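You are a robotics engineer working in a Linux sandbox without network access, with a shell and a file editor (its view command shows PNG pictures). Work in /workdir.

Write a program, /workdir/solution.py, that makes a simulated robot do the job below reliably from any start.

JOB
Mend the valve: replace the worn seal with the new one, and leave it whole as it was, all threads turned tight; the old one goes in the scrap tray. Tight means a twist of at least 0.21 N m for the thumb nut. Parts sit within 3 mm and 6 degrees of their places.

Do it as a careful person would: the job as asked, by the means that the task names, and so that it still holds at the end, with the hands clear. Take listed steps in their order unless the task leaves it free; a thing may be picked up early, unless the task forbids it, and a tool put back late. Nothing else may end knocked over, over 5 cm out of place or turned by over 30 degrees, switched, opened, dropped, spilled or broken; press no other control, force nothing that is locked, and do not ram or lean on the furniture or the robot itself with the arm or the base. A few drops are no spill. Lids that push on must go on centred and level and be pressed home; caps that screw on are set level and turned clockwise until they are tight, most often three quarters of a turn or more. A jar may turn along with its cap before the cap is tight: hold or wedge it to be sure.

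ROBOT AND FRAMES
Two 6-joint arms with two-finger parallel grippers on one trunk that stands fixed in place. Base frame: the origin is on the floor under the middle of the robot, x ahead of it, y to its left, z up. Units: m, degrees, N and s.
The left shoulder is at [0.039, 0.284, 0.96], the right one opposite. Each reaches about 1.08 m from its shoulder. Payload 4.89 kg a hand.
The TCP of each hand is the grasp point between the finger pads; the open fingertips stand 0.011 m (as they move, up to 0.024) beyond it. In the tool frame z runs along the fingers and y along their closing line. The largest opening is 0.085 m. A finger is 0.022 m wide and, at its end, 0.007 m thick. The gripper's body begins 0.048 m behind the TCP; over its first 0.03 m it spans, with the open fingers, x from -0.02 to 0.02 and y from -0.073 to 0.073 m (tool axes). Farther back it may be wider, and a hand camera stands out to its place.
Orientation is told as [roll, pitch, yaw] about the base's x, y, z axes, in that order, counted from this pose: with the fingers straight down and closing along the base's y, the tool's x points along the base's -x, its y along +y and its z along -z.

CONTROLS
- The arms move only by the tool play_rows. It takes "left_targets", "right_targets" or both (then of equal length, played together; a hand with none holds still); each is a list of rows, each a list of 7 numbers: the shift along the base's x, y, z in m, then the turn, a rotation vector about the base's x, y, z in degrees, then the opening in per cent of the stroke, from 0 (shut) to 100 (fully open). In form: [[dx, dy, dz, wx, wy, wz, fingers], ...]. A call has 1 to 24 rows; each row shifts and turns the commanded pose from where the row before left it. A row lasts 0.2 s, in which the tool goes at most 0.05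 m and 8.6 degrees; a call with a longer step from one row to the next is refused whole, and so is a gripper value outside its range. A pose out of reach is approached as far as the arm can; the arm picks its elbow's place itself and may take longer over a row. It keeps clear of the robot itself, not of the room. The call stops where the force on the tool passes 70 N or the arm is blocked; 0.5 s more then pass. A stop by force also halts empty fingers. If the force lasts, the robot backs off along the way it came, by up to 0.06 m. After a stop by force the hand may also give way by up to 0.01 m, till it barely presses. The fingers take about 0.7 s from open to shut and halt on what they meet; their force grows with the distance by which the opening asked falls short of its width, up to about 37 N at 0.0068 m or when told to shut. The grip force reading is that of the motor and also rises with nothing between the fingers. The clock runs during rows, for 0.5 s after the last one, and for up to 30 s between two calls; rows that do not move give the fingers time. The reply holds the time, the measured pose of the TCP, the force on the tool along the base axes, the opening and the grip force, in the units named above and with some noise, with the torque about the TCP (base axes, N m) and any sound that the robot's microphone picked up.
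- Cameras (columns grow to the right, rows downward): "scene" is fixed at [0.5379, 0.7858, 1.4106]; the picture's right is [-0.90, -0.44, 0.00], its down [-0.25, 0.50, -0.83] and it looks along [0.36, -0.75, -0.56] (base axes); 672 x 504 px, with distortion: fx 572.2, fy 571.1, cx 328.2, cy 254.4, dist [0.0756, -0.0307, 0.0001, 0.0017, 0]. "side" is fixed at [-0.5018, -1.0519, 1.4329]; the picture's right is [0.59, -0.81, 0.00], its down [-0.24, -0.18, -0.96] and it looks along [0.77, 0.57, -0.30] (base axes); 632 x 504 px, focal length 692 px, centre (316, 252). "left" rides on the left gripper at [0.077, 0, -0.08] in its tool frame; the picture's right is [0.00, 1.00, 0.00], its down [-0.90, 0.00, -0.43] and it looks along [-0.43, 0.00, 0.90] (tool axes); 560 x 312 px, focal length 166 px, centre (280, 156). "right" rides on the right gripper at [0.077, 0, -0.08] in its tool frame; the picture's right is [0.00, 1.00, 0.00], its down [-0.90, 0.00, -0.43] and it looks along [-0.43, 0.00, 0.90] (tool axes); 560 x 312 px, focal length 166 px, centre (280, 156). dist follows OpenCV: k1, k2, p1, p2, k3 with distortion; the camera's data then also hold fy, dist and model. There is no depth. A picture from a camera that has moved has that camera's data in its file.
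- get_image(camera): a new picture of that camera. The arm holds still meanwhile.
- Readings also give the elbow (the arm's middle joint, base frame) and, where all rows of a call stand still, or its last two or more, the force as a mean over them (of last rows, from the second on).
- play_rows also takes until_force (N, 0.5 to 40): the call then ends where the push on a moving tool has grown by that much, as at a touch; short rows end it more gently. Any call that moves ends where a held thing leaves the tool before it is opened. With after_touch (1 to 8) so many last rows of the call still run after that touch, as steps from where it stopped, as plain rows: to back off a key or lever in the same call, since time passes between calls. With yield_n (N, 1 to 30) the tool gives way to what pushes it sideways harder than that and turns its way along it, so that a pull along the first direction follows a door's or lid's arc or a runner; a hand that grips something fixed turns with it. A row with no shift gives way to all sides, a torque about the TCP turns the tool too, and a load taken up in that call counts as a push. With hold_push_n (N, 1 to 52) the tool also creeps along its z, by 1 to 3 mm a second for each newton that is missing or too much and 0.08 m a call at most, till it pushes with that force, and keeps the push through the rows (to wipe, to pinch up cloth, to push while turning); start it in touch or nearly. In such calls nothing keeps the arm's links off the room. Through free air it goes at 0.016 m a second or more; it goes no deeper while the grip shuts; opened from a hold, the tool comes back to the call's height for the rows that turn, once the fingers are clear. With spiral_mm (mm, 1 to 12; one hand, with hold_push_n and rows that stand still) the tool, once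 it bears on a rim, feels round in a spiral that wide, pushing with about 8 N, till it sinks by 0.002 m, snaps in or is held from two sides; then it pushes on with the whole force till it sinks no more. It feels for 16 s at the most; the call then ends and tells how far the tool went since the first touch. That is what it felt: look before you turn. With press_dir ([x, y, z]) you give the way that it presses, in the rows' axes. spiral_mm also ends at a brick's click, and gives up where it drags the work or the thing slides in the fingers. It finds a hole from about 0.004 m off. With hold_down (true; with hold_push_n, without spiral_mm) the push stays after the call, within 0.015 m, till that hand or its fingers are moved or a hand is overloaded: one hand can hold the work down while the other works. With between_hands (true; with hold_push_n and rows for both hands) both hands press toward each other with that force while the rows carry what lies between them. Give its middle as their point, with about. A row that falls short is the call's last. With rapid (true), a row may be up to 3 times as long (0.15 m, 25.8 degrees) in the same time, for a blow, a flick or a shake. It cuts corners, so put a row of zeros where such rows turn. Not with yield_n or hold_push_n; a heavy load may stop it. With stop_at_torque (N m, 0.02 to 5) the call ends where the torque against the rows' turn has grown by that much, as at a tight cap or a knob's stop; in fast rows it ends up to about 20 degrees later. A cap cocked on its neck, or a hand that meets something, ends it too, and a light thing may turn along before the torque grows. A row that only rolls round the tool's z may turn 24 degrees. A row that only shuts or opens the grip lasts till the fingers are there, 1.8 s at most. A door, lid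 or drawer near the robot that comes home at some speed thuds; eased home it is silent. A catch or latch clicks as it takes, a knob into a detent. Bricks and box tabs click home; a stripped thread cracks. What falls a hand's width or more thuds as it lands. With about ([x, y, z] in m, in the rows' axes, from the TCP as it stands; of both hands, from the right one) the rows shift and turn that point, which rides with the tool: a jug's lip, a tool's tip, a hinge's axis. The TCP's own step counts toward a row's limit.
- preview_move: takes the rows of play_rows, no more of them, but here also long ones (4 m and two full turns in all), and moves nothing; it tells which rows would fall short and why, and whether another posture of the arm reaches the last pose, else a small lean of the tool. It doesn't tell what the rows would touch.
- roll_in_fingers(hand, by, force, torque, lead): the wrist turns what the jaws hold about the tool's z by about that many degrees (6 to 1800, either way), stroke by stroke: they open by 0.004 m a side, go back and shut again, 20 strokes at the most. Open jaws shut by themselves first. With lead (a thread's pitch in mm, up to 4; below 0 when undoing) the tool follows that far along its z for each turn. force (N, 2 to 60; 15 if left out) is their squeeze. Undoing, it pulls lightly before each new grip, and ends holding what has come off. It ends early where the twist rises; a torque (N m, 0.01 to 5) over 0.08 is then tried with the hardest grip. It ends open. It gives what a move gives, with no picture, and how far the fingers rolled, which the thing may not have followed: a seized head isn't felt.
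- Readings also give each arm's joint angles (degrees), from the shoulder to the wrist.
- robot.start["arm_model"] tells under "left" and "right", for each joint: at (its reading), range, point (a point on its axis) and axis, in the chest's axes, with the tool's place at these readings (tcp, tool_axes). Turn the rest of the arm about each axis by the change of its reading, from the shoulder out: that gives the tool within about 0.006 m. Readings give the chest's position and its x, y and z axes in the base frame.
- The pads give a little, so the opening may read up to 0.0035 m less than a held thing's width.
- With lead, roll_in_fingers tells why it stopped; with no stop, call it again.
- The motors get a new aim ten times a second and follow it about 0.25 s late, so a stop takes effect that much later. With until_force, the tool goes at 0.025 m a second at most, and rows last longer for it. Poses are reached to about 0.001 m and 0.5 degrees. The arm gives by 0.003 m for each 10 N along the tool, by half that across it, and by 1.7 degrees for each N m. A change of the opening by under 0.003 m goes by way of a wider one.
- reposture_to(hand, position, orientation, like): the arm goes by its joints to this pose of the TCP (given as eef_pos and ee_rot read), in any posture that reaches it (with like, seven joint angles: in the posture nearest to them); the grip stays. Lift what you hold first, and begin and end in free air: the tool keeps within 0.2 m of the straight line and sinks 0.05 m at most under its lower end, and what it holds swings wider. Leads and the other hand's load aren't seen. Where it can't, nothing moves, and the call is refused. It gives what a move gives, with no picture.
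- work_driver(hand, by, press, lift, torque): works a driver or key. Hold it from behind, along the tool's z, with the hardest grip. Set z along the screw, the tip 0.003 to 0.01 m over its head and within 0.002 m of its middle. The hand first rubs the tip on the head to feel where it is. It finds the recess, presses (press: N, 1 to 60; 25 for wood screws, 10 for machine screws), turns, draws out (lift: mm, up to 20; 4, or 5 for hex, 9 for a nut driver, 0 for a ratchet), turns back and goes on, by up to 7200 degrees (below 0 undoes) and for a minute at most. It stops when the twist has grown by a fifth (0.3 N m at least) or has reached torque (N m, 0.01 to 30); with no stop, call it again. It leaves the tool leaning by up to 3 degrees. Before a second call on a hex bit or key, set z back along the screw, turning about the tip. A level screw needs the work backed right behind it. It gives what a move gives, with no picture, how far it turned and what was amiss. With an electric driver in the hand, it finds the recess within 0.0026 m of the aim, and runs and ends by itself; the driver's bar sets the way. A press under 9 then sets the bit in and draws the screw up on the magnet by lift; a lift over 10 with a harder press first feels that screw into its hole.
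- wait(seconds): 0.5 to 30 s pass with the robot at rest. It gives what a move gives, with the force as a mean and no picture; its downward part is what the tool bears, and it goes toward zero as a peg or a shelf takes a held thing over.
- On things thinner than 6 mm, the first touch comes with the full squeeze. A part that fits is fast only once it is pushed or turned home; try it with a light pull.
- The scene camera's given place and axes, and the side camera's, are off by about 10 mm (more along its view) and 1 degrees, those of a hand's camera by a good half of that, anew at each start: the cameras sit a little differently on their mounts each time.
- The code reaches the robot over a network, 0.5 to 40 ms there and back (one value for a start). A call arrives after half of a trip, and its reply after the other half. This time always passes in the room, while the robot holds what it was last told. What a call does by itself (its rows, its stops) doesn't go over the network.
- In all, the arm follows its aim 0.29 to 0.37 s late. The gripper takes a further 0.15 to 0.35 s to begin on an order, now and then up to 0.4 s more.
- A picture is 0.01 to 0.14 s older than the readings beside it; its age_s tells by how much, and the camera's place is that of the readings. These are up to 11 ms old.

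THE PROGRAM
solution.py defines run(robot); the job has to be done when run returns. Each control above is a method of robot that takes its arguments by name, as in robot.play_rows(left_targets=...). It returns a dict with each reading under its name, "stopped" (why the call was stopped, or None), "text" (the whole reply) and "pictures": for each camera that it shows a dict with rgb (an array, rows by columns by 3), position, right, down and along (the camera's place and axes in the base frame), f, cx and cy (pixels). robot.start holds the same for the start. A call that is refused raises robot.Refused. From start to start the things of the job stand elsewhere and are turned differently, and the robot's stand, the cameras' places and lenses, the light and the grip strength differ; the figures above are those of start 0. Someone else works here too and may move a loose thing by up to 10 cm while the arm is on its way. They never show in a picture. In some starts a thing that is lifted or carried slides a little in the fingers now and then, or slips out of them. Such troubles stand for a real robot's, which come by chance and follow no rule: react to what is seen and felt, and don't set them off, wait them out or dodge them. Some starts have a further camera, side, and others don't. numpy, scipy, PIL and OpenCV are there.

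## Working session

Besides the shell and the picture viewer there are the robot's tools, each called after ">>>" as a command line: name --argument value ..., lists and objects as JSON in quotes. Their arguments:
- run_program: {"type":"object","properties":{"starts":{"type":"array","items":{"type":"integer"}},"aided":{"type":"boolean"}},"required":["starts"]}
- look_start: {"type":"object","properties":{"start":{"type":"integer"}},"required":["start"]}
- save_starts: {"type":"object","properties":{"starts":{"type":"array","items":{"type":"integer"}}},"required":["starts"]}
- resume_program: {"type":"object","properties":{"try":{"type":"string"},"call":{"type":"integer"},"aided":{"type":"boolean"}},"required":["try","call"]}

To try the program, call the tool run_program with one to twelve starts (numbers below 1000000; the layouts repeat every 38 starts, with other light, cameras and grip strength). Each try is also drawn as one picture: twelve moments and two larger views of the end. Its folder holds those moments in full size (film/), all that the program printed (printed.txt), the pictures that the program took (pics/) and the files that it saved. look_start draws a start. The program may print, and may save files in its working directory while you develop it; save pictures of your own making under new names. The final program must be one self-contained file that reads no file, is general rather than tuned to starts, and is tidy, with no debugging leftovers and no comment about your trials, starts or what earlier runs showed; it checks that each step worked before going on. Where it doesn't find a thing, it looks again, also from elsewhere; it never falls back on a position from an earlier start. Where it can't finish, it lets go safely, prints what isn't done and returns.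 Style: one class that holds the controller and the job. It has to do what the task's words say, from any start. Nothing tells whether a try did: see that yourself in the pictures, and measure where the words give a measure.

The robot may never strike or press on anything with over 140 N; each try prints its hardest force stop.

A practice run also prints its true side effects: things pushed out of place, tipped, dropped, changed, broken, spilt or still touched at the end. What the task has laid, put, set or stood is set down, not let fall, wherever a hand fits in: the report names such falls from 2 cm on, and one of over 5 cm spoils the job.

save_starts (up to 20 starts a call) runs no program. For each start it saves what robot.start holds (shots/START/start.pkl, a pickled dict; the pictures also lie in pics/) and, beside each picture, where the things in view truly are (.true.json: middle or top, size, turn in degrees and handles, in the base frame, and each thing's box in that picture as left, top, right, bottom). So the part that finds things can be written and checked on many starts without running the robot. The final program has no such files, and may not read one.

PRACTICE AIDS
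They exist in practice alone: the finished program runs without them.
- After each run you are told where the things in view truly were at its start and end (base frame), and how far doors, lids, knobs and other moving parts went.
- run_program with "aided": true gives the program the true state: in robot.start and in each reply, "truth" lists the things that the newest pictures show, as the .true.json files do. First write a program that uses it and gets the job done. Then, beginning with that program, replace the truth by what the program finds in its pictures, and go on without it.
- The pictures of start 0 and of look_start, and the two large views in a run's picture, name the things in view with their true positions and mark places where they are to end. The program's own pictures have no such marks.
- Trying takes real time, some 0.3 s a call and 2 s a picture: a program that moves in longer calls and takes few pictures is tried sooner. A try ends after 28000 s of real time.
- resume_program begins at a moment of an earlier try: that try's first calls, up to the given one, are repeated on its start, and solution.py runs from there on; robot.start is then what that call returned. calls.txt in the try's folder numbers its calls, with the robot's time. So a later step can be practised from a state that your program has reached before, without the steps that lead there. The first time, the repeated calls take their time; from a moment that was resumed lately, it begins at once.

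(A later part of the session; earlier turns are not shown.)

```bash
cd /workdir && sed -n 280,522p dev/control.py
```

```text
        for viewpoint in (pose(AISLE, y, 0.15), pose(AISLE, y - 0.08, 0.2), pose(AISLE, y + 0.08, 0.25)):
            view = self.look_from(viewpoint)
            found = recognise([view], TRAY, [self.tray] + patches_on_table(view, TRAY, 0.35), least=0.55)
            if found:
                self.tray = found[0]
                return
        raise RuntimeError('the scrap tray is not to be seen')

    @staticmethod
    def note(item, views, place):
        """Note an item's place; where it stands at home or on the table, its height and lean are known."""
        part = item['part']
        for support in (item['home'], raised(lie_of(part, place)['rest'], TABLE)):
            standing = pose(yaw=yaw_of(place @ inv(support))) @ support
            standing[:2, 3] = place[:2, 3]
            if distance(standing, place) < (0.0015 if part is NUT else 0.0035) and angle_between(standing, place) < 4:
                place = fit(views, part, standing, (0.002, 0.002, 0, 0, 0, 2), level(standing), reaches=(3, 2, 1.5))[0]
                break
        item['place'], item['sure'] = place, True

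    def sightings(self, item, views, starts, least):
        """The poses that the views bear out for an item, at the starts or at home, leaving out those of its twin."""
        part = item['part']
        twins = [middle(part, twin['place']) for twin in self.others(item) if twin['part'] is part and twin['sure']]
        return [place for place in recognise(views, part, starts + [item['home']], LOOSE, least)
                if all(distance(middle(part, place), twin) > 0.02 for twin in twins)
                and not (item['tipped'] and upright(part, place))]

    def inspect(self, item, rough):
        """Look closely, from two sides, at what may be the item; tells whether it is."""
        part, views = item['part'], []
        x, y, z = centre = middle(part, rough)[:3, 3]
        by_valve, beyond = np.hypot(x, y) < 0.17, max(x - AISLE, 0)
        height = max(0.11, 1.4 * beyond)
        outward = 0.04 * np.sign(y) * (by_valve and z < -0.02)
        facing = pose(x - beyond, y + outward, z + height, pitch=-np.degrees(np.arctan2(beyond, height)))
        for sign in (1, -1):
            viewpoint = facing @ pose(y=-0.02 * sign, yaw=35 * sign)
            while viewpoint[2, 3] < CRUISE and not self.clear(item, raised(viewpoint, -0.02), STROKE):
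                viewpoint = raised(viewpoint, 0.02)
            views.append(self.look_from(viewpoint))
        starts = [rough] + guesses(part, patches(views, part, centre, 0.05, [TABLE, *(LEDGES if by_valve else ())], 3))
        if part is not NUT and part is not HANDLE:
            starts += tumbled(views, part, np.array([x, y, max(z, TABLE + 0.03)]))
        found = self.sightings(item, views, starts, 0.5 if part is HANDLE else 0.56)
        if found:
            self.note(item, views, found[0])
        return bool(found)

    def search(self, item):
        """Look for an item from above its last known place, then from higher up and from other places."""
        part, last = item['part'], item['place']
        x, y = min(last[0, 3], AISLE), last[1, 3]
        viewpoints = [(x, y, 0.12), (x - 0.06, y, 0.2), (x, y + 0.12, 0.14), (x, y - 0.12, 0.14), (-0.15, y, 0.14)]
        viewpoints += [(0.03, OUTWARD[self.side] * across, 0.2) for across in (-0.2, 0.0, 0.2, 0.4)]
        explained = [self.items[name]['place'] for name in ('handle', 'rotor') if part is WORN_SEAL]      # grey like it
        for viewpoint in viewpoints:
            view = self.look_from(pose(*viewpoint))
            on_table = patches_on_table(view, part, 0.25)
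            on_valve = patches([view], part, (0, 0), 0.13, LEDGES, 12 if part is NUT else 5)
            found = self.sightings(item, [view], guesses(part, on_table + on_valve), 0.5)
            if part is not NUT and part is not HANDLE:      # at a slant it shows only as a patch of its colour
                found += [place for place in on_table[:2] + on_valve[:2] if place[0, 3] < 0.24
                          and all(sideways(place, known) > 0.04 for known in explained)]
            for _ in range(3):
                if found:
                    if self.inspect(item, found[0]):
                        return
                    explained.append(found[0])
                    found = [place for place in found if sideways(place, found[0]) > 0.04]
        item['side'] = other(self.side)
        raise RuntimeError(f"the {item['name']} is not to be seen")

    def find(self, item):
        """See where an item is now."""
        place, found = item['place'], []
        if item['sure']:
            if sideways(self.hand(), place) > 0.1:
                self.travel(pose(min(place[0, 3], AISLE), place[1, 3], 0.12))
            view = self.look()
            found = recognise([view], item['part'], [place])
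        if found:
            self.note(item, [view], found[0])
        else:
            self.search(item)
        return item['place']

    def measure_hold(self, item):
        """See how the item sits in the fingers now. Mostly it sinks or twists a little, so that is tried first."""
        self.check_hold()
        view, part, hand = self.look(), item['part'], self.hand()
        pads, round_hub = hand @ pose(z=-0.016), part['period'] in (60, 180)
        yaws = (0, 5, -5, 10, -10) if round_hub else (0,)
        usual = [pose(0, 0, z, yaw) for z in (0, -0.005) for yaw in yaws]
        rare = [pose(x, 0, z, 0, pitch)
                for x in (-0.005, 0, 0.005) for z in (0, -0.006) for pitch in range(-30, 31, 15)]
        best, needed = None, 0.45
        for slides, along, tilt, margin in ((usual, 0.0005, 1, 0), (rare, 0.003, 4, 0.08)):
            needed += margin * (best is not None)
            for slide in slides:
                place, _, support = fit([view], part, pads @ slide @ inv(pads) @ hand @ item['held'],
                                        (along, 0.0007, 0.003, 0.7, tilt, 4 if round_hub else 0.3), frame=pads)
                if support > needed and colour_share(view, part, place) > 0.3:
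                    best, needed = place, support + 0.01
            if needed > 0.65:
                break
        if best is None:
            raise RuntimeError(f"the {item['name']} is not seen in the fingers")
        item['held'] = inv(hand) @ best

    # ------------------------------------------------------------ planning

    def others(self, item):
        return [thing for thing in self.items.values() if thing is not item and thing['place'] is not None]

    def parking(self, item):
        """A free spot on the table, on the side of the hand at work."""
        part, sign = item['part'], OUTWARD[self.side]
        outlines = [outline(TRAY, self.tray)] + [outline(thing['part'], thing['place']) for thing in self.others(item)]
        taken = cKDTree(np.vstack(outlines)[:, :2])
        wish = pose(item['parking'][0], sign * item['parking'][1], TABLE)
        depth = part['edges'][:, 0]
        spots = [pose(x, sign * y, TABLE) for x in np.arange(-0.06, 0.11, 0.02) for y in np.arange(0.2, 0.53, 0.02)
                 if x + depth.min() > -0.11 and x + depth.max() < 0.13]
        gaps = [taken.query(outline(part, spot)[:, :2])[0].min() for spot in spots]
        return spots[np.argmin([distance(spot, wish) + 20 * max(0, 0.033 - gap) for spot, gap in zip(spots, gaps)])]

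    def clear(self, item, hand, opening):
        """Whether the hand, in a pose, keeps off the table, the valve, the card and the other parts."""
        points = apply(hand, hand_outline(opening))
        things = self.others(item) + [dict(part=TRAY, place=self.tray)] * (item['part'] is not WORN_SEAL)
        return ((points[:, 2] > relief(*points[:, :2].T) - 0.0008).all()
                and (hand @ pose(z=0.24))[0, 3] < max(hand[0, 3], AISLE) + 0.04
                and not any(covers(thing['part'], apply(inv(thing['place']), points)) for thing in things))

    def plan(self, item, goal):
        """Choose how to grip an item and where to take it: its pose in the hand, its width, and that place.

        The place is the goal if that can be done, else one on the table where the item lies better than now.
        """
        part, place, spot = item['part'], item['place'], self.parking(item)
        way, yaws, options, known = lie_of(part, place), range(-150, 181, 30), [], {}
        for index, grip in enumerate(way['grips']):
            ends = [(0, goal)] if upright(part, place) and index == 0 else []
            for attitude in [way['rest']] + [righting @ inv(grip['frame']) for righting in grip['rightings']]:
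                better = attitude[2, 2] > place[2, 2] + 0.3
                if better or attitude is way['rest']:
                    ends += [(1000 + 4 * lean_of(attitude) if better else 2000 + 3 * abs(yaw),
                              stood(part, pose(yaw=yaw) @ attitude, spot)) for yaw in yaws]
            for tilt in grip['tilts']:
                held = holding(grip, tilt)
                for cost, end in ends if lean_of(place @ inv(held)) < STEEPEST else ():
                    hands = [frame @ inv(held) for frame in (place, end)]
                    if all(lean_of(hand) < STEEPEST and abs(self.wrist(hand)) < 155 for hand in hands):
                        strain = sum(0.04 * lean_of(hand) ** 2 + 0.3 * abs(self.wrist(hand)) for hand in hands)
                        options.append((cost + abs(tilt - 5) + strain, held, grip['width'], end, hands))

        def within_reach(hand):
            key = hand.round(4).tobytes()
            if key not in known:
                known[key] = self.reaches(hand)
            return known[key]

        for _, held, width, end, (grasp, arrival) in sorted(options, key=lambda option: option[0]):
            arrivals = [arrival] + laying_down(part, end, arrival)[-1:]
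            if (all(self.clear(item, hand, width + 0.005) for hand in arrivals) and self.clear(item, grasp, width)
                    and all(self.clear(item, grasp @ pose(z=back), width + GAPE) for back in (0, HOVER / 2, HOVER))
                    and all(within_reach(hand) for hand in [grasp] + arrivals)):
                return held, width, end
        item['side'], item['sure'] = other(self.side), False
        raise RuntimeError(f"the {self.side} hand does not get at the {item['name']}")

    # ------------------------------------------------------------ handling

    def approach(self, item, goal):
        """Come to just over an item, following it if it has been moved; returns the plan for it."""
        for _ in range(TRIES):
            place = item['place'] = squared(item['part'], item['place'])
            held, width, end = self.plan(item, goal)
            hover = place @ inv(held) @ pose(z=HOVER)
            self.gape(width + GAPE)
            self.travel(hover)
            seen = self.find(item)
            if distance(seen, place) < 0.01 and angle_between(squared(item['part'], seen), place) < 8:
                item['place'] = squared(item['part'], seen)
                self.gape(width + GAPE)
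                self.travel(hover)
                return held, width, end
        raise RuntimeError(f"the {item['name']} does not stay in its place")

    def descend(self, item, grasp):
        """Bring the open fingers down round an item."""
        if (self.feel(grasp @ pose(z=0.028), 8, 0.005)
                or self.feel(grasp, 6, 0.005) and distance(self.hand(), grasp) > 0.003):
            raise RuntimeError(f"something is in the way of the {item['name']}")

    def close_on(self, item, width):
        self.gape(0)
        self.gripped = self.opening()
        if abs(self.gripped - width) > 0.004:
            self.gape(width + GAPE)
            raise RuntimeError(f"the fingers did not close on the {item['name']}")

    def pinch_stem(self, place, held):
        """Close on the rotor's square end, turning the hand until the flats lie on the pads; returns its pose."""
        for yaw in (0, 30, -30):
            grasp = place @ pose(yaw=yaw) @ inv(held)
            self.gape(STEM_GRIP['width'] + GAPE)
            self.settle(grasp)
            self.gape(0)
            if self.opening() < STEM_GRIP['width'] + 0.0015:
                break
        return grasp

    def pick(self, item, goal):
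        """Take an item up; returns the place that it can be taken to."""
        held, width, end = self.approach(item, goal)
        part, place = item['part'], item['place']
        grasp = place @ inv(held)
        at_home = sideways(place, item['home']) < 0.008 and distance(place, item['home']) < 0.03
        if at_home and part is NUT:
            self.unscrew(item)
            return end
        item['sure'] = False        # until it has come away with the hand
        self.descend(item, grasp)
        if part is ROTOR and width == STEM_GRIP['width']:
            grasp = self.pinch_stem(place, held)
        self.settle(grasp)
        self.close_on(item, width)
        item['tipped'] = part is HANDLE and not at_home and 0.023 < self.opening() < 0.0268     # the hub's height
        if item['tipped']:
            self.gape(width + GAPE)
            self.back_off()
            raise RuntimeError('the handle lies on its side')
        item['held'] = held
        lifted = raised(grasp, item['entry'] + 0.005 if at_home else 0.012)
        if self.feel(lifted, 20, 0.005) or distance(self.hand(), lifted) > 0.005:
            item['held'] = None
            raise RuntimeError(f"the {item['name']} did not come away with the hand")
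        return end

    def carry(self, item, goal):
        """Take the held item to a pose, no higher than it has to be over the valve and over the table."""
```

```bash
cd /workdir && sed -n 1,330p dev/vision.py
```

```text
"""Replace the seal of a multiport valve with a two-armed robot.

The hand cameras are first calibrated on the closed valve. Every part is then found by its colour,
measured by fitting its edges, and measured once more in the fingers before it is fitted by touch.
Lengths are in m, angles in degrees, and poses are 4 x 4 matrices, told in the valve's frame.
"""
import cv2
import numpy as np
from numpy.linalg import inv, norm
from scipy.spatial import cKDTree
from scipy.spatial.transform import Rotation


# ---------------------------------------------------------------- poses

def pose(x=0.0, y=0.0, z=0.0, yaw=0.0, pitch=0.0, roll=0.0):
    """A shift, then turns about z, about the turned y and about the turned x."""
    result = np.eye(4)
    result[:3, :3] = Rotation.from_euler('xyz', [roll, pitch, yaw], degrees=True).as_matrix()
    result[:3, 3] = x, y, z
    return result


def twist(step):
    """The pose made of a shift and a rotation vector."""
    result = np.eye(4)
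    result[:3, :3] = Rotation.from_rotvec(step[3:], degrees=True).as_matrix()
    result[:3, 3] = step[:3]
    return result


def apply(frame, points):
    return points @ frame[:3, :3].T + frame[:3, 3]


def raised(frame, height):
    return pose(z=height) @ frame


def level(frame, yaw=0.0):
    return pose(*frame[:3, 3], yaw)


def distance(first, second):
    return norm((first - second)[:3, 3])


def sideways(first, second):
    return norm((first - second)[:2, 3])


def angle_between(first, second):
    return np.degrees(Rotation.from_matrix(first[:3, :3].T @ second[:3, :3]).magnitude())


def other(side):
    return 'left' if side == 'right' else 'right'


def yaw_of(frame):
    """The turn about the vertical that is left when the lean is taken out."""
    return np.degrees(np.arctan2(frame[1, 0] - frame[0, 1], frame[0, 0] + frame[1, 1]))


def lean_of(frame):
    return np.degrees(np.arccos(np.clip(frame[2, 2], -1, 1)))


def wrap(angle, period=360.0):
    return (angle + period / 2) % period - period / 2


# ---------------------------------------------------------------- shapes

def circle(radius, z, x=0.0, y=0.0):
    """Edge points and their tangents, as rows of six numbers."""
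    angle = np.linspace(0, 2 * np.pi, int(np.clip(radius * 2000, 12, 110)), endpoint=False)
    cos, sin = np.cos(angle), np.sin(angle)
    return np.column_stack([x + radius * cos, y + radius * sin, z + 0 * cos, -sin, cos, 0 * cos])


def line(start, end):
    start, end = np.array(start, float), np.array(end, float)
    length = norm(end - start)
    count = max(4, int(length / 0.003))
    points = start + np.outer((np.arange(count) + 0.5) / count, end - start)
    return np.hstack([points, np.tile((end - start) / length, (count, 1))])


def rectangle(x0, x1, y0, y1, z):
    corners = [(x0, y0, z), (x1, y0, z), (x1, y1, z), (x0, y1, z)]
    return np.vstack([line(corners[i - 1], corners[i]) for i in range(4)])


def box(x0, x1, y0, y1, z0, z1):
    uprights = [line((x, y, z0), (x, y, z1)) for x in (x0, x1) for y in (y0, y1)]
    return np.vstack([rectangle(x0, x1, y0, y1, z0), rectangle(x0, x1, y0, y1, z1), *uprights])


def moved(edges, frame):
    return np.hstack([apply(frame, edges[:, :3]), edges[:, 3:] @ frame[:3, :3].T])


def cylinder(radius, z0, z1, x=0.0, y=0.0):
    """A solid: whether it is round, its lowest corner and its highest corner."""
    return True, np.array([x - radius, y - radius, z0]), np.array([x + radius, y + radius, z1])


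def block(x0, x1, y0, y1, z0, z1):
    return False, np.array([x0, y0, z0]), np.array([x1, y1, z1])


def hidden(solids, eye, points):
    """Which of the points lie behind one of the solids, seen from the eye."""
    rays = points - eye
    rays[np.abs(rays) < 1e-9] = 1e-9
    result = np.zeros(len(points), bool)
    for is_round, low, high in solids:
        low, high = low + 0.0003, high - 0.0003
        first, second = (low - eye) / rays, (high - eye) / rays
        enter, leave = np.minimum(first, second).max(1), np.maximum(first, second).min(1)
        if is_round:
            offset, flat = eye[:2] - (low + high)[:2] / 2, rays[:, :2]
            a, b = (flat ** 2).sum(1), flat @ offset
            root = np.sqrt(np.maximum(b ** 2 - a * (offset @ offset - (high[0] - low[0]) ** 2 / 4), 0))
            enter, leave = np.maximum(enter, (-b - root) / a), np.minimum(leave, (-b + root) / a)
        result |= (enter < leave) & (enter < 1) & (leave > 0)
    return result


def fingertip(opening):
    """How far the fingertips stand beyond the TCP."""
    return 0.024 - 0.013 * (opening / 0.085) ** 2.3


def gripper_solids(opening):
    """The gripper, a little oversize, in the hand's frame: z up along the fingers, x away from the camera."""
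    tip, gap = -fingertip(opening), opening / 2
    solids = [block(-0.03, 0.03, -0.08, 0.08, 0.046, 0.07)]
    for side in (1, -1):
        solids.append(block(-0.0125, 0.0125, *sorted([side * (gap - 0.0012), side * (gap + 0.011)]),
                            tip - 0.0015, 0.05))
        solids.append(block(-0.016, 0.016, *sorted([side * (gap + 0.003), side * (gap + 0.022)]), tip + 0.026, 0.05))
        solids.append(block(-0.021, 0.021, *sorted([side * gap, side * (gap + 0.045)]), tip + 0.042, 0.06))
    return solids


def hand_outline(opening):
    """Points on the fingers, the gripper's body, the wrist and the camera, in the hand's frame."""
    gap = opening / 2
    rises, depths, widths = np.transpose([
        (0, 0.011, gap + 0.007), (0.025, 0.011, gap + 0.011), (0.05, 0.016, gap + 0.032),
        (0.08, 0.021, 0.053 + 0.55 * gap), (0.1, 0.038, 0.062 + 0.35 * gap),
        (0.15, 0.042, 0.045), (0.26, 0.065, 0.065)])
    points = [(x * np.interp(rise, rises, depths), y, rise - fingertip(opening))
              for rise in np.arange(0, 0.26, 0.01) for x in (-1, 0, 1)
              for y in np.linspace(-1, 1, 9) * np.interp(rise, rises, widths) if abs(y) > gap or rise > 0.065]
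    return np.vstack([points, box(-0.093, -0.061, -0.016, 0.016, 0.064, 0.096)[:, :3]])


# ---------------------------------------------------------------- the valve and its parts

# The valve's frame has its origin in the middle of the rim, x away from the robot and y along the two studs.
TABLE, FLOOR = -0.1, -0.028        # the heights of the table and of the seat of the seal
STUD_OFFSET, STUD_TOP = 0.08, 0.023
STUDS = (-STUD_OFFSET, STUD_OFFSET)


def relief(x, y):
    """The height of the valve's body, its pipes, its base plate and the table."""
    radius, heading = np.hypot(x, y), np.arctan2(y, -x)
    off_pipe = radius * abs(np.sin(np.radians(wrap(np.degrees(heading), 120))))
    return np.select([radius < 0.055, (radius < 0.072) | (np.hypot(x, abs(y) - STUD_OFFSET) < 0.016),
                      (radius < 0.105) & (off_pipe < 0.027), (abs(x) < 0.09) & (abs(y) < 0.11)],
                     [FLOOR, 0, -0.033, -0.088], TABLE)


# Turns of a gripped part that bring it nearer to upright.
QUARTER_TURNS = [pose(pitch=90), pose(pitch=-90)]
SIDE_TIPS = [pose(roll=60), pose(roll=-60)]
TURNS_OVER = [pose(pitch=angle) for angle in (120, -120, 110, -110)]
ALL_ROUND = (0, 30, -30, 60, -60, 90, -90, 120, -120, 150, -150, 180)
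TILTS = (0, 15, 25, 35, 45, -20, -35, -55)      # how far the fingers may point away from the hand's camera


def grips(frame, width, turns=ALL_ROUND, rightings=(), shift=0.0, tilts=TILTS):
    """Ways to grip a part. A grip's frame is the pose of the fingertips in the part's; width is the part's there."""
    return [dict(frame=frame @ pose(yaw=turn) @ pose(shift), width=width, rightings=rightings, tilts=tilts)
            for turn in turns]


def rim_grips(radius, thickness):
    """Grips on the two faces of a disc that stands on its edge."""
    frames = [pose(yaw=yaw) @ pose(radius - 0.016, 0, thickness / 2, pitch=90) for yaw in ALL_ROUND]
    return [grip for frame in frames for grip in grips(frame, thickness, (90, -90), SIDE_TIPS, tilts=(0, 15, -20))]


def end_grips(frame, width):
    """Grips on an end of a part that lies upside down; the hand may only lean outward, along the frame's x."""
    return (grips(frame, width, [0], TURNS_OVER, tilts=(0, -20, -55))
            + grips(frame, width, [180], TURNS_OVER, tilts=(0, 25, 45)))


def lie(rest, ways_to_grip, yaws=(0,)):
    """A way in which a part can lie: its pose on a level support, its grips and the turns to try in a search."""
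    return dict(rest=rest, grips=ways_to_grip, yaws=yaws)


def nut_lie(rest, turns, shift, yaws=(0,)):
    return lie(rest, grips(inv(rest) @ pose(z=0.0015), 0.028, turns, QUARTER_TURNS, shift), yaws)


def handle_lie(roll, height, droop, first_grips=()):
    lever = pose(-0.035, 0, 0.0167, roll=-roll) @ pose(z=-0.002)
    lever_grips = grips(lever, 0.018, (0, 180), SIDE_TIPS if abs(roll) == 90 else ())
    return lie(pose(z=height, pitch=-droop, roll=roll) @ pose(z=-0.0127), [*first_grips, *lever_grips])


SPOKE = np.vstack([line((side, 0.015, z), (side, 0.042, z)) for side in (-0.0025, 0.0025) for z in (0, 0.005)])
HUB_TOP = circle(0.0095, 0.02)
HANDLE_BLOCKS = [(-0.0137, 0.0137, -0.014, 0.014, 0, 0.0252), (-0.0846, -0.0152, -0.0079, 0.0079, 0.0087, 0.0247),
                 (0, 0.0266, -0.004, 0.004, 0.0118, 0.0201)]

# A part's frame is at its foot, turned as in the valve. `top` is the height of its main upper face, `footprint` tells
# which points of that plane it covers, and it looks the same after a turn by `period`. Its first lie is the upright
# one, whose first grip is the one to fit it with.
NUT = dict(
    colour='yellow', top=0.017, period=0, radius=0.0145,
    footprint=lambda x, y: np.hypot(x, y) < 0.0145,
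    solids=[cylinder(0.0144, 0.006, 0.017), cylinder(0.008, 0, 0.017)],
    edges=np.vstack([circle(0.0144, 0.017), circle(0.0029, 0.017), circle(0.0144, 0.006),
                     circle(0.008, 0), circle(0.0029, 0)]),
    lies=[lie(pose(), grips(pose(z=0.004), 0.028)),
          nut_lie(pose(0.0115, 0, 0.0135, pitch=-90), (0, 180), 0, ALL_ROUND),
          nut_lie(pose(z=0.017, pitch=180), ALL_ROUND, 0.003)])
COVER = dict(
    colour='blue', top=0.009, period=180, radius=0.094,
    footprint=lambda x, y: (np.hypot(x, y) < 0.068) | (np.hypot(x, abs(y) - STUD_OFFSET) < 0.0135),
    solids=[cylinder(0.068, 0, 0.009), cylinder(0.02, 0, 0.029)] + [cylinder(0.0135, 0, 0.009, y=y) for y in STUDS],
    edges=np.vstack([circle(0.068, 0), circle(0.068, 0.009), circle(0.02, 0.029)]
                    + [circle(0.0097, 0), circle(0.0097, 0.029)]
                    + [circle(radius, z, y=y) for y in STUDS for radius in (0.0135, 0.0037) for z in (0, 0.009)]),
    lies=[lie(pose(), grips(pose(z=0.0135), 0.04) + rim_grips(0.068, 0.009)),
          lie(pose(z=0.029, pitch=180), end_grips(pose(0, 0.079, 0.017, 90, roll=180), 0.027)
              + end_grips(pose(0, -0.079, 0.017, -90, roll=180), 0.027) + rim_grips(0.068, 0.009))])
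ROTOR = dict(
    colour='white', top=0.019, period=90, radius=0.052,
    footprint=lambda x, y: np.hypot(x, y) < 0.052,
    solids=[cylinder(0.052, 0, 0.019), cylinder(0.0083, 0, 0.058), block(-0.0055, 0.0055, -0.0055, 0.0055, 0, 0.074)],
    edges=np.vstack([circle(0.012, 0), circle(0.052, 0), circle(0.052, 0.019), circle(0.0083, 0.058),
                     rectangle(-0.0045, 0.0045, -0.0045, 0.0045, 0.0745)]),
    lies=[lie(pose(), grips(pose(z=0.06), 0.011, (0, 90, -90, 180)) + rim_grips(0.052, 0.019), range(0, 90, 15)),
          lie(pose(z=0.052, pitch=130), rim_grips(0.052, 0.019), ())])
NEW_SEAL = dict(
    colour='red', top=0.005, period=60, radius=0.053,
    footprint=lambda x, y: (np.hypot(x, y) < 0.053) & (
        (abs(np.hypot(x, y) - 0.028) > 0.017) | (np.hypot(x, y) * abs(np.sin(3 * np.arctan2(x, y))) < 0.009)),
    solids=[cylinder(0.053, 0, 0.005), cylinder(0.011, 0, 0.02)],
    edges=np.vstack([circle(radius, z) for radius in (0.045, 0.053) for z in (0, 0.005)] + [HUB_TOP]
                    + [moved(SPOKE, pose(yaw=yaw)) for yaw in range(0, 360, 60)]),
    lies=[lie(pose(), grips(pose(z=0.0065), 0.022)),
          lie(pose(z=0.02, pitch=180), [grip for yaw in range(0, 360, 60) for grip in grips(
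              pose(yaw=yaw) @ pose(0.049, 0, 0.008, roll=180), 0.009, (90, -90), TURNS_OVER)])])
WORN_SEAL = dict(NEW_SEAL, colour='grey')
HANDLE = dict(
    colour='grey', top=0.022, period=360, radius=0.086,
    footprint=lambda x, y: (np.maximum(abs(x), abs(y)) < 0.014) | ((abs(y) < 0.007) & (x > -0.086) & (x < 0.029)),
    solids=[block(*size) for size in HANDLE_BLOCKS],
    edges=np.vstack([box(*size) for size in HANDLE_BLOCKS] + [rectangle(-0.006, 0.006, -0.006, 0.006, 0)]),
    lies=[handle_lie(0, 0.0141, 6.3, grips(pose(z=0.003), 0.028, (0, 180))),
          handle_lie(90, 0.0147, 4.3), handle_lie(-90, 0.0147, 4.3),
          handle_lie(180, 0.0132, 1.5, end_grips(pose(-0.068, 0, 0.0225, pitch=180), 0.018))])
TRAY = dict(
    colour='yellow', top=0.024, bottom=0.002, period=90, radius=0.106,
    footprint=lambda x, y: np.maximum(abs(x), abs(y)) < 0.075,
    solids=[],
    edges=rectangle(-0.075, 0.075, -0.075, 0.075, 0.025),
    lies=[lie(pose(), [])])
CLOSED_VALVE = dict(
    COVER,
    footprint=lambda x, y: np.hypot(x, y) < 0.068, period=0,
    solids=[cylinder(0.068, 0, 0.009), block(-0.016, 0.031, -0.016, 0.016, 0, 0.061),
            block(-0.089, 0, -0.011, 0.011, 0.038, 0.058)] + [cylinder(0.0143, 0, 0.026, y=y) for y in STUDS],
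    edges=np.vstack([circle(0.068, 0.009)]
                    + [circle(radius, 0.026, y=y) for y in STUDS for radius in (0.0142, 0.0033)]))


def outline(part, place):
    return apply(place, part['edges'][:, :3])


def lie_of(part, place):
    return max(part['lies'], key=lambda way: way['rest'][2, :3] @ place[2, :3])


def upright(part, place):
    return lie_of(part, place) is part['lies'][0]


def squared(part, place):
    """Of the poses that an upright part looks the same in, the one that is turned least."""
    yaw = wrap(yaw_of(place), part['period']) if part['period'] else 0
    return place @ pose(yaw=yaw - yaw_of(place)) if upright(part, place) else place


def middle(part, place):
    return place @ pose(z=0.6 * part['top'])


def lowest(part, place):
    return outline(part, place)[:, 2].min()


def stood(part, attitude, spot):
    """The pose of a part that is turned like attitude and stands over a spot, with its lowest point at its height."""
    return pose(*(spot - attitude)[:2, 3], spot[2, 3] - lowest(part, attitude)) @ attitude


def holding(grip, tilt=0):
    """A part's pose in the hand that has it at a grip, with the fingers leaning away from the camera by tilt."""
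    sin, cos = np.sin(np.radians(tilt)), np.cos(np.radians(tilt))
    return inv(grip['frame'] @ pose(-0.021 * sin, 0, fingertip(grip['width']) * cos + 0.011 * abs(sin), pitch=-tilt))


def laying_down(part, place, hand):
    """The way of a hand that has a steep cover or handle by its upper end, and lets it swing flat between the pads."""
    if part is not COVER and part is not HANDLE or not 50 < lean_of(place) < 80:
        return []
    points, pads = outline(part, place), (hand @ pose(z=-0.017))[:3, 3]
    arm = pads - points[points[:, 2].argmin()]
```

```bash
cd /workdir && sed -n 330,625p dev/vision.py
```

```text
    arm = pads - points[points[:, 2].argmin()]
    slopes = np.linspace(np.arcsin(min((pads[2] - TABLE) / norm(arm), 1)), 0.3, 5)
    arc = norm(arm) * np.column_stack([np.outer(np.cos(slopes), arm[:2] / norm(arm[:2])), np.sin(slopes)])
    return [pose(*point - arc[0]) @ hand for point in arc[1:]]


def covers(part, points):
    """Whether one of the points, given in the part's frame, is inside the part."""
    x, y, z = points.T
    return (part['footprint'](x, y) & (z > 0) & (z < part['top'])).any() or any(
        (((points > low) & (points < high)).all(1)
         & (norm(points[:, :2] - (low + high)[:2] / 2, axis=1) < ((high - low)[0] / 2 if is_round else 1))).any()
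        for is_round, low, high in part['solids'])


# ---------------------------------------------------------------- pictures

def likeness(log):
    """How much each pixel has each colour, from 0 to 1. Grey is cooler than the wooden table, white also lighter."""
    red, green, blue = np.moveaxis(log, -1, 0)
    cool, light = blue - red - np.percentile(blue - red, 25), green - np.median(green)
    values = dict(blue=(blue - red - 0.1) / 0.25,
                  red=(red - green - np.maximum(green - blue, 0) - 0.12) / 0.25,
                  yellow=(2 * green - red - blue - 0.12) / 0.22,
                  grey=np.minimum((cool - 0.08) / 0.16, (0.85 - cool) / 0.15))
    values['white'] = np.minimum(values['grey'], (light + 0.15) / 0.3)
    return {colour: np.clip(value, 0, 1).astype(np.float32) for colour, value in values.items()}


def camera_of(picture):
    camera = pose(*picture['position'])
    axes = np.column_stack([picture['right'], picture['down'], picture['along']])
    camera[:3, :3] = Rotation.from_matrix(axes).as_matrix()
    return camera


def make_view(picture, camera, hand=None, opening=None):
    """A picture made ready for measuring; hand is the pose of the hand that carries its camera."""
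    rgb = picture['rgb']
    matrix = np.array([[picture['f'], 0, picture['cx'] - 0.5],
                       [0, picture.get('fy', picture['f']), picture['cy'] - 0.5],
                       [0, 0, 1]])
    if picture.get('dist') is not None:
        rgb = cv2.undistort(rgb, matrix, np.array(picture['dist'], float))
    light = rgb.astype(np.float32) + 12
    return dict(likeness=likeness(np.log(light)), tone=np.sqrt(light), matrix=matrix, camera=camera,
                hand=hand, gripper=[] if hand is None else gripper_solids(opening))


def project(view, points, camera=None):
    local = apply(inv(view['camera'] if camera is None else camera), points)
    return (local @ view['matrix'].T)[:, :2] / np.maximum(local[:, 2:], 1e-3)


def in_sight(view, points):
    """Which points fall in the picture and clear of the gripper."""
    height, width = view['tone'].shape[:2]
    pixels = project(view, points)
    result = ((pixels > 3) & (pixels < [width - 4, height - 4])).all(1)
    if view['gripper']:
        to_hand = inv(view['hand'])
        result[result] = ~hidden(view['gripper'], apply(to_hand, view['camera'][:3, 3]), apply(to_hand, points[result]))
    return result


def behind_valve(eye, points):
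    """Which of the points the valve's body hides."""
    rays = (eye - points) / norm(eye - points, axis=1, keepdims=True)
    x, y, z = (points + np.geomspace(0.003, 0.11, 18)[:, None, None] * rays).T
    return (z < relief(x, y) - 0.002).any(1)


def sample(image, pixels):
    pixels = pixels.astype(np.float32)
    return cv2.remap(image, pixels[..., 0], pixels[..., 1], cv2.INTER_CUBIC, borderMode=cv2.BORDER_REPLICATE)


def ranked(scored):
    """The poses of (score, pose) pairs, the best first."""
    return [place for _, place in sorted(scored, key=lambda pair: -pair[0])]


def candidates(views, part, plane, span, count=1, fineness=40):
    """Poses of a part that stands on a plane, within span of the plane's origin: (score, pose), best first."""
    cell = max(part['radius'] / fineness, span / 170, 0.0008)
    margin = 0.012 + 2 * cell
    half = int((part['radius'] + margin) / cell)
    axis = np.arange(-int(span / cell) - half, int(span / cell) + half + 1) * cell
    x, y = np.meshgrid(axis, axis, indexing='ij')
    faces = [apply(plane, np.column_stack([x.ravel(), y.ravel(), np.full(x.size, part[face])]))
             for face in ('top', 'bottom') if face in part]
    seen, like = np.zeros((2, *x.shape), np.float32)
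    for view in views:
        weight = np.min([in_sight(view, points) for points in faces], 0).reshape(x.shape) / len(views)
        seen += weight
        like += weight * np.min([sample(view['likeness'][part['colour']], project(view, points).reshape(*x.shape, 2))
                                 for points in faces], 0)
    u, v = np.meshgrid(*[np.arange(-half, half + 1) * cell] * 2, indexing='ij')
    yaws = [0] if part is ROTOR else np.arange(0, max(part['period'], 1), 6.0) - part['period'] / 2
    scores = []
    for yaw in np.radians(yaws):
        inside = part['footprint'](u * np.cos(yaw) + v * np.sin(yaw), v * np.cos(yaw) - u * np.sin(yaw))
        away = cv2.distanceTransform((~inside).astype(np.uint8), cv2.DIST_L2, 3) * cell
        means = []
        for mask in (inside, (away > 0) & (away < margin)):
            kernel = (mask / mask.sum()).astype(np.float32)
            share = cv2.matchTemplate(seen, kernel, cv2.TM_CCORR)
            means.append(cv2.matchTemplate(like, kernel, cv2.TM_CCORR) / np.maximum(share, 0.6))
        scores.append(means[0] - means[1])
    best, turn = np.max(scores, 0), np.argmax(scores, 0)
    result = []
    for _ in range(count):
        i, j = np.unravel_index(best.argmax(), best.shape)
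        if best[i, j] < 0.2:
            break
        result.append((best[i, j], plane @ pose(axis[i + half], axis[j + half], 0, yaws[turn[i, j]])))
        cv2.circle(best, (int(j), int(i)), half // 2, 0, -1)
    return result


def colour_share(view, part, place):
    """How much of a part's upper face, where it is in sight, has the part's colour."""
    x, y = np.meshgrid(*[np.linspace(-part['radius'], part['radius'], 50)] * 2)
    inside = part['footprint'](x, y)
    points = apply(place, np.column_stack([x[inside], y[inside], np.full(inside.sum(), part['top'])]))
    points = points[in_sight(view, points) & ~behind_valve(view['camera'][:3, 3], points)]
    if len(points) < 0.25 * inside.sum():
        return 0.0
    return sample(view['likeness'][part['colour']], project(view, points)[None]).mean()


def overlap(view, part, place):
    """How well the silhouette of a part's solids and the patch of its colour in the picture coincide."""
    corners = project(view, outline(part, place))
    pixels = np.stack(np.meshgrid(*np.linspace(corners.min(0) - 6, corners.max(0) + 6, 50).T), -1)
    camera = inv(place) @ view['camera']
    far = apply(camera, np.insert(pixels.reshape(-1, 2), 2, 1, axis=1) @ inv(view['matrix']).T)
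    inside = hidden(part['solids'], camera[:3, 3], far)
    like = sample(view['likeness'][part['colour']], pixels).ravel()
    return like[inside].sum() / (np.maximum(like, inside).sum() + 1)


def socket_shows(view, place):
    """Whether the upper face of the handle's hub has a dark middle."""
    face = raised(level(place @ pose(z=0.0127)), 0.013)
    points = apply(face, np.vstack([np.zeros(3), circle(0.0105, 0)[:, :3]]))
    tones = sample(view['tone'], project(view, points)[None])[0].mean(1)
    return tones[0] < 0.75 * np.median(tones)


def merit(views, part, place):
    """What, besides its edges, speaks for a part's pose; None if the pose is ruled out."""
    share = min(colour_share(view, part, place) for view in views)
    x, y, z = outline(part, place).T
    if share < 0.5 or (z < np.where(np.hypot(x, y) < 0.05, FLOOR, TABLE) - 0.008).any():
        return None
    if part is NEW_SEAL or part is WORN_SEAL:       # only its hub tells which face is seen
        hub = fit(views, dict(part, edges=HUB_TOP), place, (0.0005,) * 3 + (0,) * 3, reaches=(2, 1.5))[2]
        return 0.1 * share + 0.3 * (hub - 0.46) * (hub > 0)
    if part is TRAY:
        return 0.1 * share
    match = np.mean([overlap(view, part, place) for view in views])
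    if match < 0.5:
        return None
    if part is not HANDLE:
        return (2 if part is NUT else 1) * match
    upside_down = lie_of(part, place) is part['lies'][-1]
    return 0.06 * upright(part, place) + 0.3 * np.mean([socket_shows(view, place) == upside_down for view in views])


def match_edges(view, part, place, camera, reach):
    """For each visible edge point: its index, the picture's edge within reach (pixels), its normal and strength."""
    edges = moved(part['edges'], place)
    eye = apply(inv(place), camera[:3, 3])
    visible = in_sight(dict(view, camera=camera), edges[:, :3]) & ~hidden(part['solids'], eye, part['edges'][:, :3])
    if part is not CLOSED_VALVE:
        visible &= ~behind_valve(camera[:3, 3], edges[:, :3])
    index = np.flatnonzero(visible)
    if not len(index):
        return index, np.zeros((0, 2)), np.zeros((0, 2)), np.zeros(0)
    pixels = project(view, edges[index, :3], camera)
    tangent = project(view, edges[index, :3] + 1e-4 * edges[index, 3:], camera) - pixels
    tangent /= norm(tangent, axis=1, keepdims=True) + 1e-12
    normal = tangent[:, ::-1] * [1, -1]
    offsets = np.arange(-reach - 1, reach + 1.01, 0.25)
    across = pixels[:, None] + offsets[None, :, None] * normal[:, None]
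    profile = np.median([sample(view['tone'], across + shift * tangent[:, None]) for shift in (-1, 0, 1)], axis=0)
    slope = norm(profile[:, 6:] - profile[:, :-6], axis=2)
    left, middle, right = slope[:, :-2], slope[:, 1:-1], slope[:, 2:]
    offsets = offsets[4:-4]
    merit = np.sqrt(middle) * (middle >= left) * (middle >= right) * np.exp(-(offsets / reach) ** 2)
    rows, peak = np.arange(len(index)), merit.argmax(1)
    left, middle, right = left[rows, peak], middle[rows, peak], right[rows, peak]
    shift = offsets[peak] + 0.125 * np.clip((right - left) / np.maximum(2 * middle - left - right, 1e-6), -1, 1)
    return index, pixels + shift[:, None] * normal, normal, middle * (merit[rows, peak] > 0)


def fit(views, part, start, spread, frame=None, mount_spread=(0,) * 6, reaches=(6, 4, 2.5, 1.5, 1.5)):
    """Fit a part's pose, and the cameras' common mounting error, to the edges in the views.

    The spreads tell how far each may shift and turn, the part's in the axes of frame. Returns the pose,
    the mounting error and the share of the visible edges that the pictures bear out.
    """
    frame = start if frame is None else frame
    local = inv(frame) @ start
    scale = np.array([*spread, *mount_spread], float)
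    free = np.flatnonzero(scale)

    def state(values):
        steps = np.zeros(12)
        steps[free] = values * scale[free]
        return frame @ twist(steps[:6]) @ local, twist(steps[6:])

    def misses(values):
        place, mount = state(values)
        return np.concatenate([
            ((project(view, apply(place, part['edges'][index, :3]), view['camera'] @ mount) - target) * normal).sum(1)
            for view, (index, target, normal, _) in zip(views, matches)])

    values = np.zeros(len(free))
    for reach in reaches:
        place, mount = state(values)
        matches = [match_edges(view, part, place, view['camera'] @ mount, reach) for view in views]
        trust = np.clip(np.concatenate([match[3] for match in matches]) / 1.5, 0, 1) ** 2
        for _ in range(4):
            miss = misses(values)
            slopes = np.column_stack([(misses(values + 1e-3 * unit) - miss) / 1e-3 for unit in np.eye(len(free))])
            weighted = slopes.T * trust / (1 + (miss / (0.25 * reach)) ** 2)
            values = values - np.linalg.solve(weighted @ slopes + np.eye(len(free)), weighted @ miss + values)
    borne_out = np.minimum(4 * trust, 1) * np.exp(-(misses(values) / 0.8) ** 2)
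    support = borne_out.sum() / max(len(trust), 0.3 * len(part['edges']))
    return *state(values), support


def slants(lean, count):
    return [pose(yaw=yaw, pitch=lean) @ pose(yaw=-yaw) for yaw in np.arange(count) * 360 / count]


FIRM, LOOSE = (0.004, 0.004, 0.0015, 0.7, 0.7, 5), (0.006, 0.006, 0.006, 8, 8, 8)     # spreads of a guess
LEDGES = (-0.088, -0.028, -0.012, 0, 0.012, 0.025, 0.04)        # heights at which a part may come to lie on the valve
ASKEW = [pose()] + slants(20, 6)
SLANTS = ASKEW + slants(40, 12) + slants(60, 15) + slants(80, 18)


def recognise(views, part, starts, spread=FIRM, least=0.45):
    """The poses, fitted from the starts, that the views bear out in edges and colour; the best comes first."""
    found = []
    for start in starts:
        place, _, support = fit(views, part, start, spread, frame=level(start))
        bonus = merit(views, part, place) if support > least else None
        if bonus is not None:
            found.append((support + bonus, place))
    return ranked(found)


def patches(views, part, around, span, feet, count):
    """Places near a point where the colour suggests the part, with its foot at one of some heights; the best first."""
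    def borne(x, y, z):
        inward = 1 - part['radius'] / max(np.hypot(x, y), part['radius'])
        return relief(x, y) - 0.03 < z < relief(inward * x, inward * y) + 0.07

    found = [candidate for foot in feet for candidate in candidates(views, part, pose(*around[:2], foot), span, count)]
    return [place for place in ranked(found) if borne(*place[:3, 3])][:count]


def patches_on_table(view, part, span):
    eye, axis = view['camera'][:3, 3], view['camera'][:3, 2]
    return patches([view], part, eye + axis * (TABLE - eye[2]) / axis[2], span, [TABLE], 6)


def best_on_table(view, part, span):
    """The pose of a part that stands upright on the table, or None."""
    return next(iter(recognise([view], part, patches_on_table(view, part, span), least=0.55)), None)


def guesses(part, places):
    """The poses in which a part may lie at some places; on the valve also askew."""
    return [level(place) @ lean @ pose(yaw=yaw_of(place) + yaw) @ way['rest'] for place in places
            for lean in (ASKEW if place[2, 3] > TABLE and part is not NUT else ASKEW[:1])
            for way in part['lies'] for yaw in way['yaws']]


def tumbled(views, part, around):
    """The poses, at any slant and either way up, in which a disc may be near a point."""
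    found, thickness = [], part['top']
    for slant in SLANTS:
        rays = [view['camera'][:3, 3] - around for view in views]
        facing = [view for view, ray in zip(views, rays) if abs(ray @ slant[:3, 2]) > 0.2 * norm(ray)]
        planes = [pose(*around) @ slant @ pose(z=depth - thickness)
                  for depth in np.arange(-0.048, 0.049, 0.012) if facing]
        found += sorted((best for plane in planes for best in candidates(facing, part, plane, 0.04, fineness=20)),
                        key=lambda candidate: -candidate[0])[:2]
    places = [(score, place @ pose(z=thickness, pitch=flip) @ pose(z=-thickness / 2))
              for score, place in found for flip in (0, 180)]
    best = ranked((score + np.mean([overlap(view, part, place) for view in views]), place) for score, place in places)
    return [fit(views, part, place, (0.01,) * 3 + (12,) * 3, reaches=(12, 9, 6))[0] for place in best[:32]]
```

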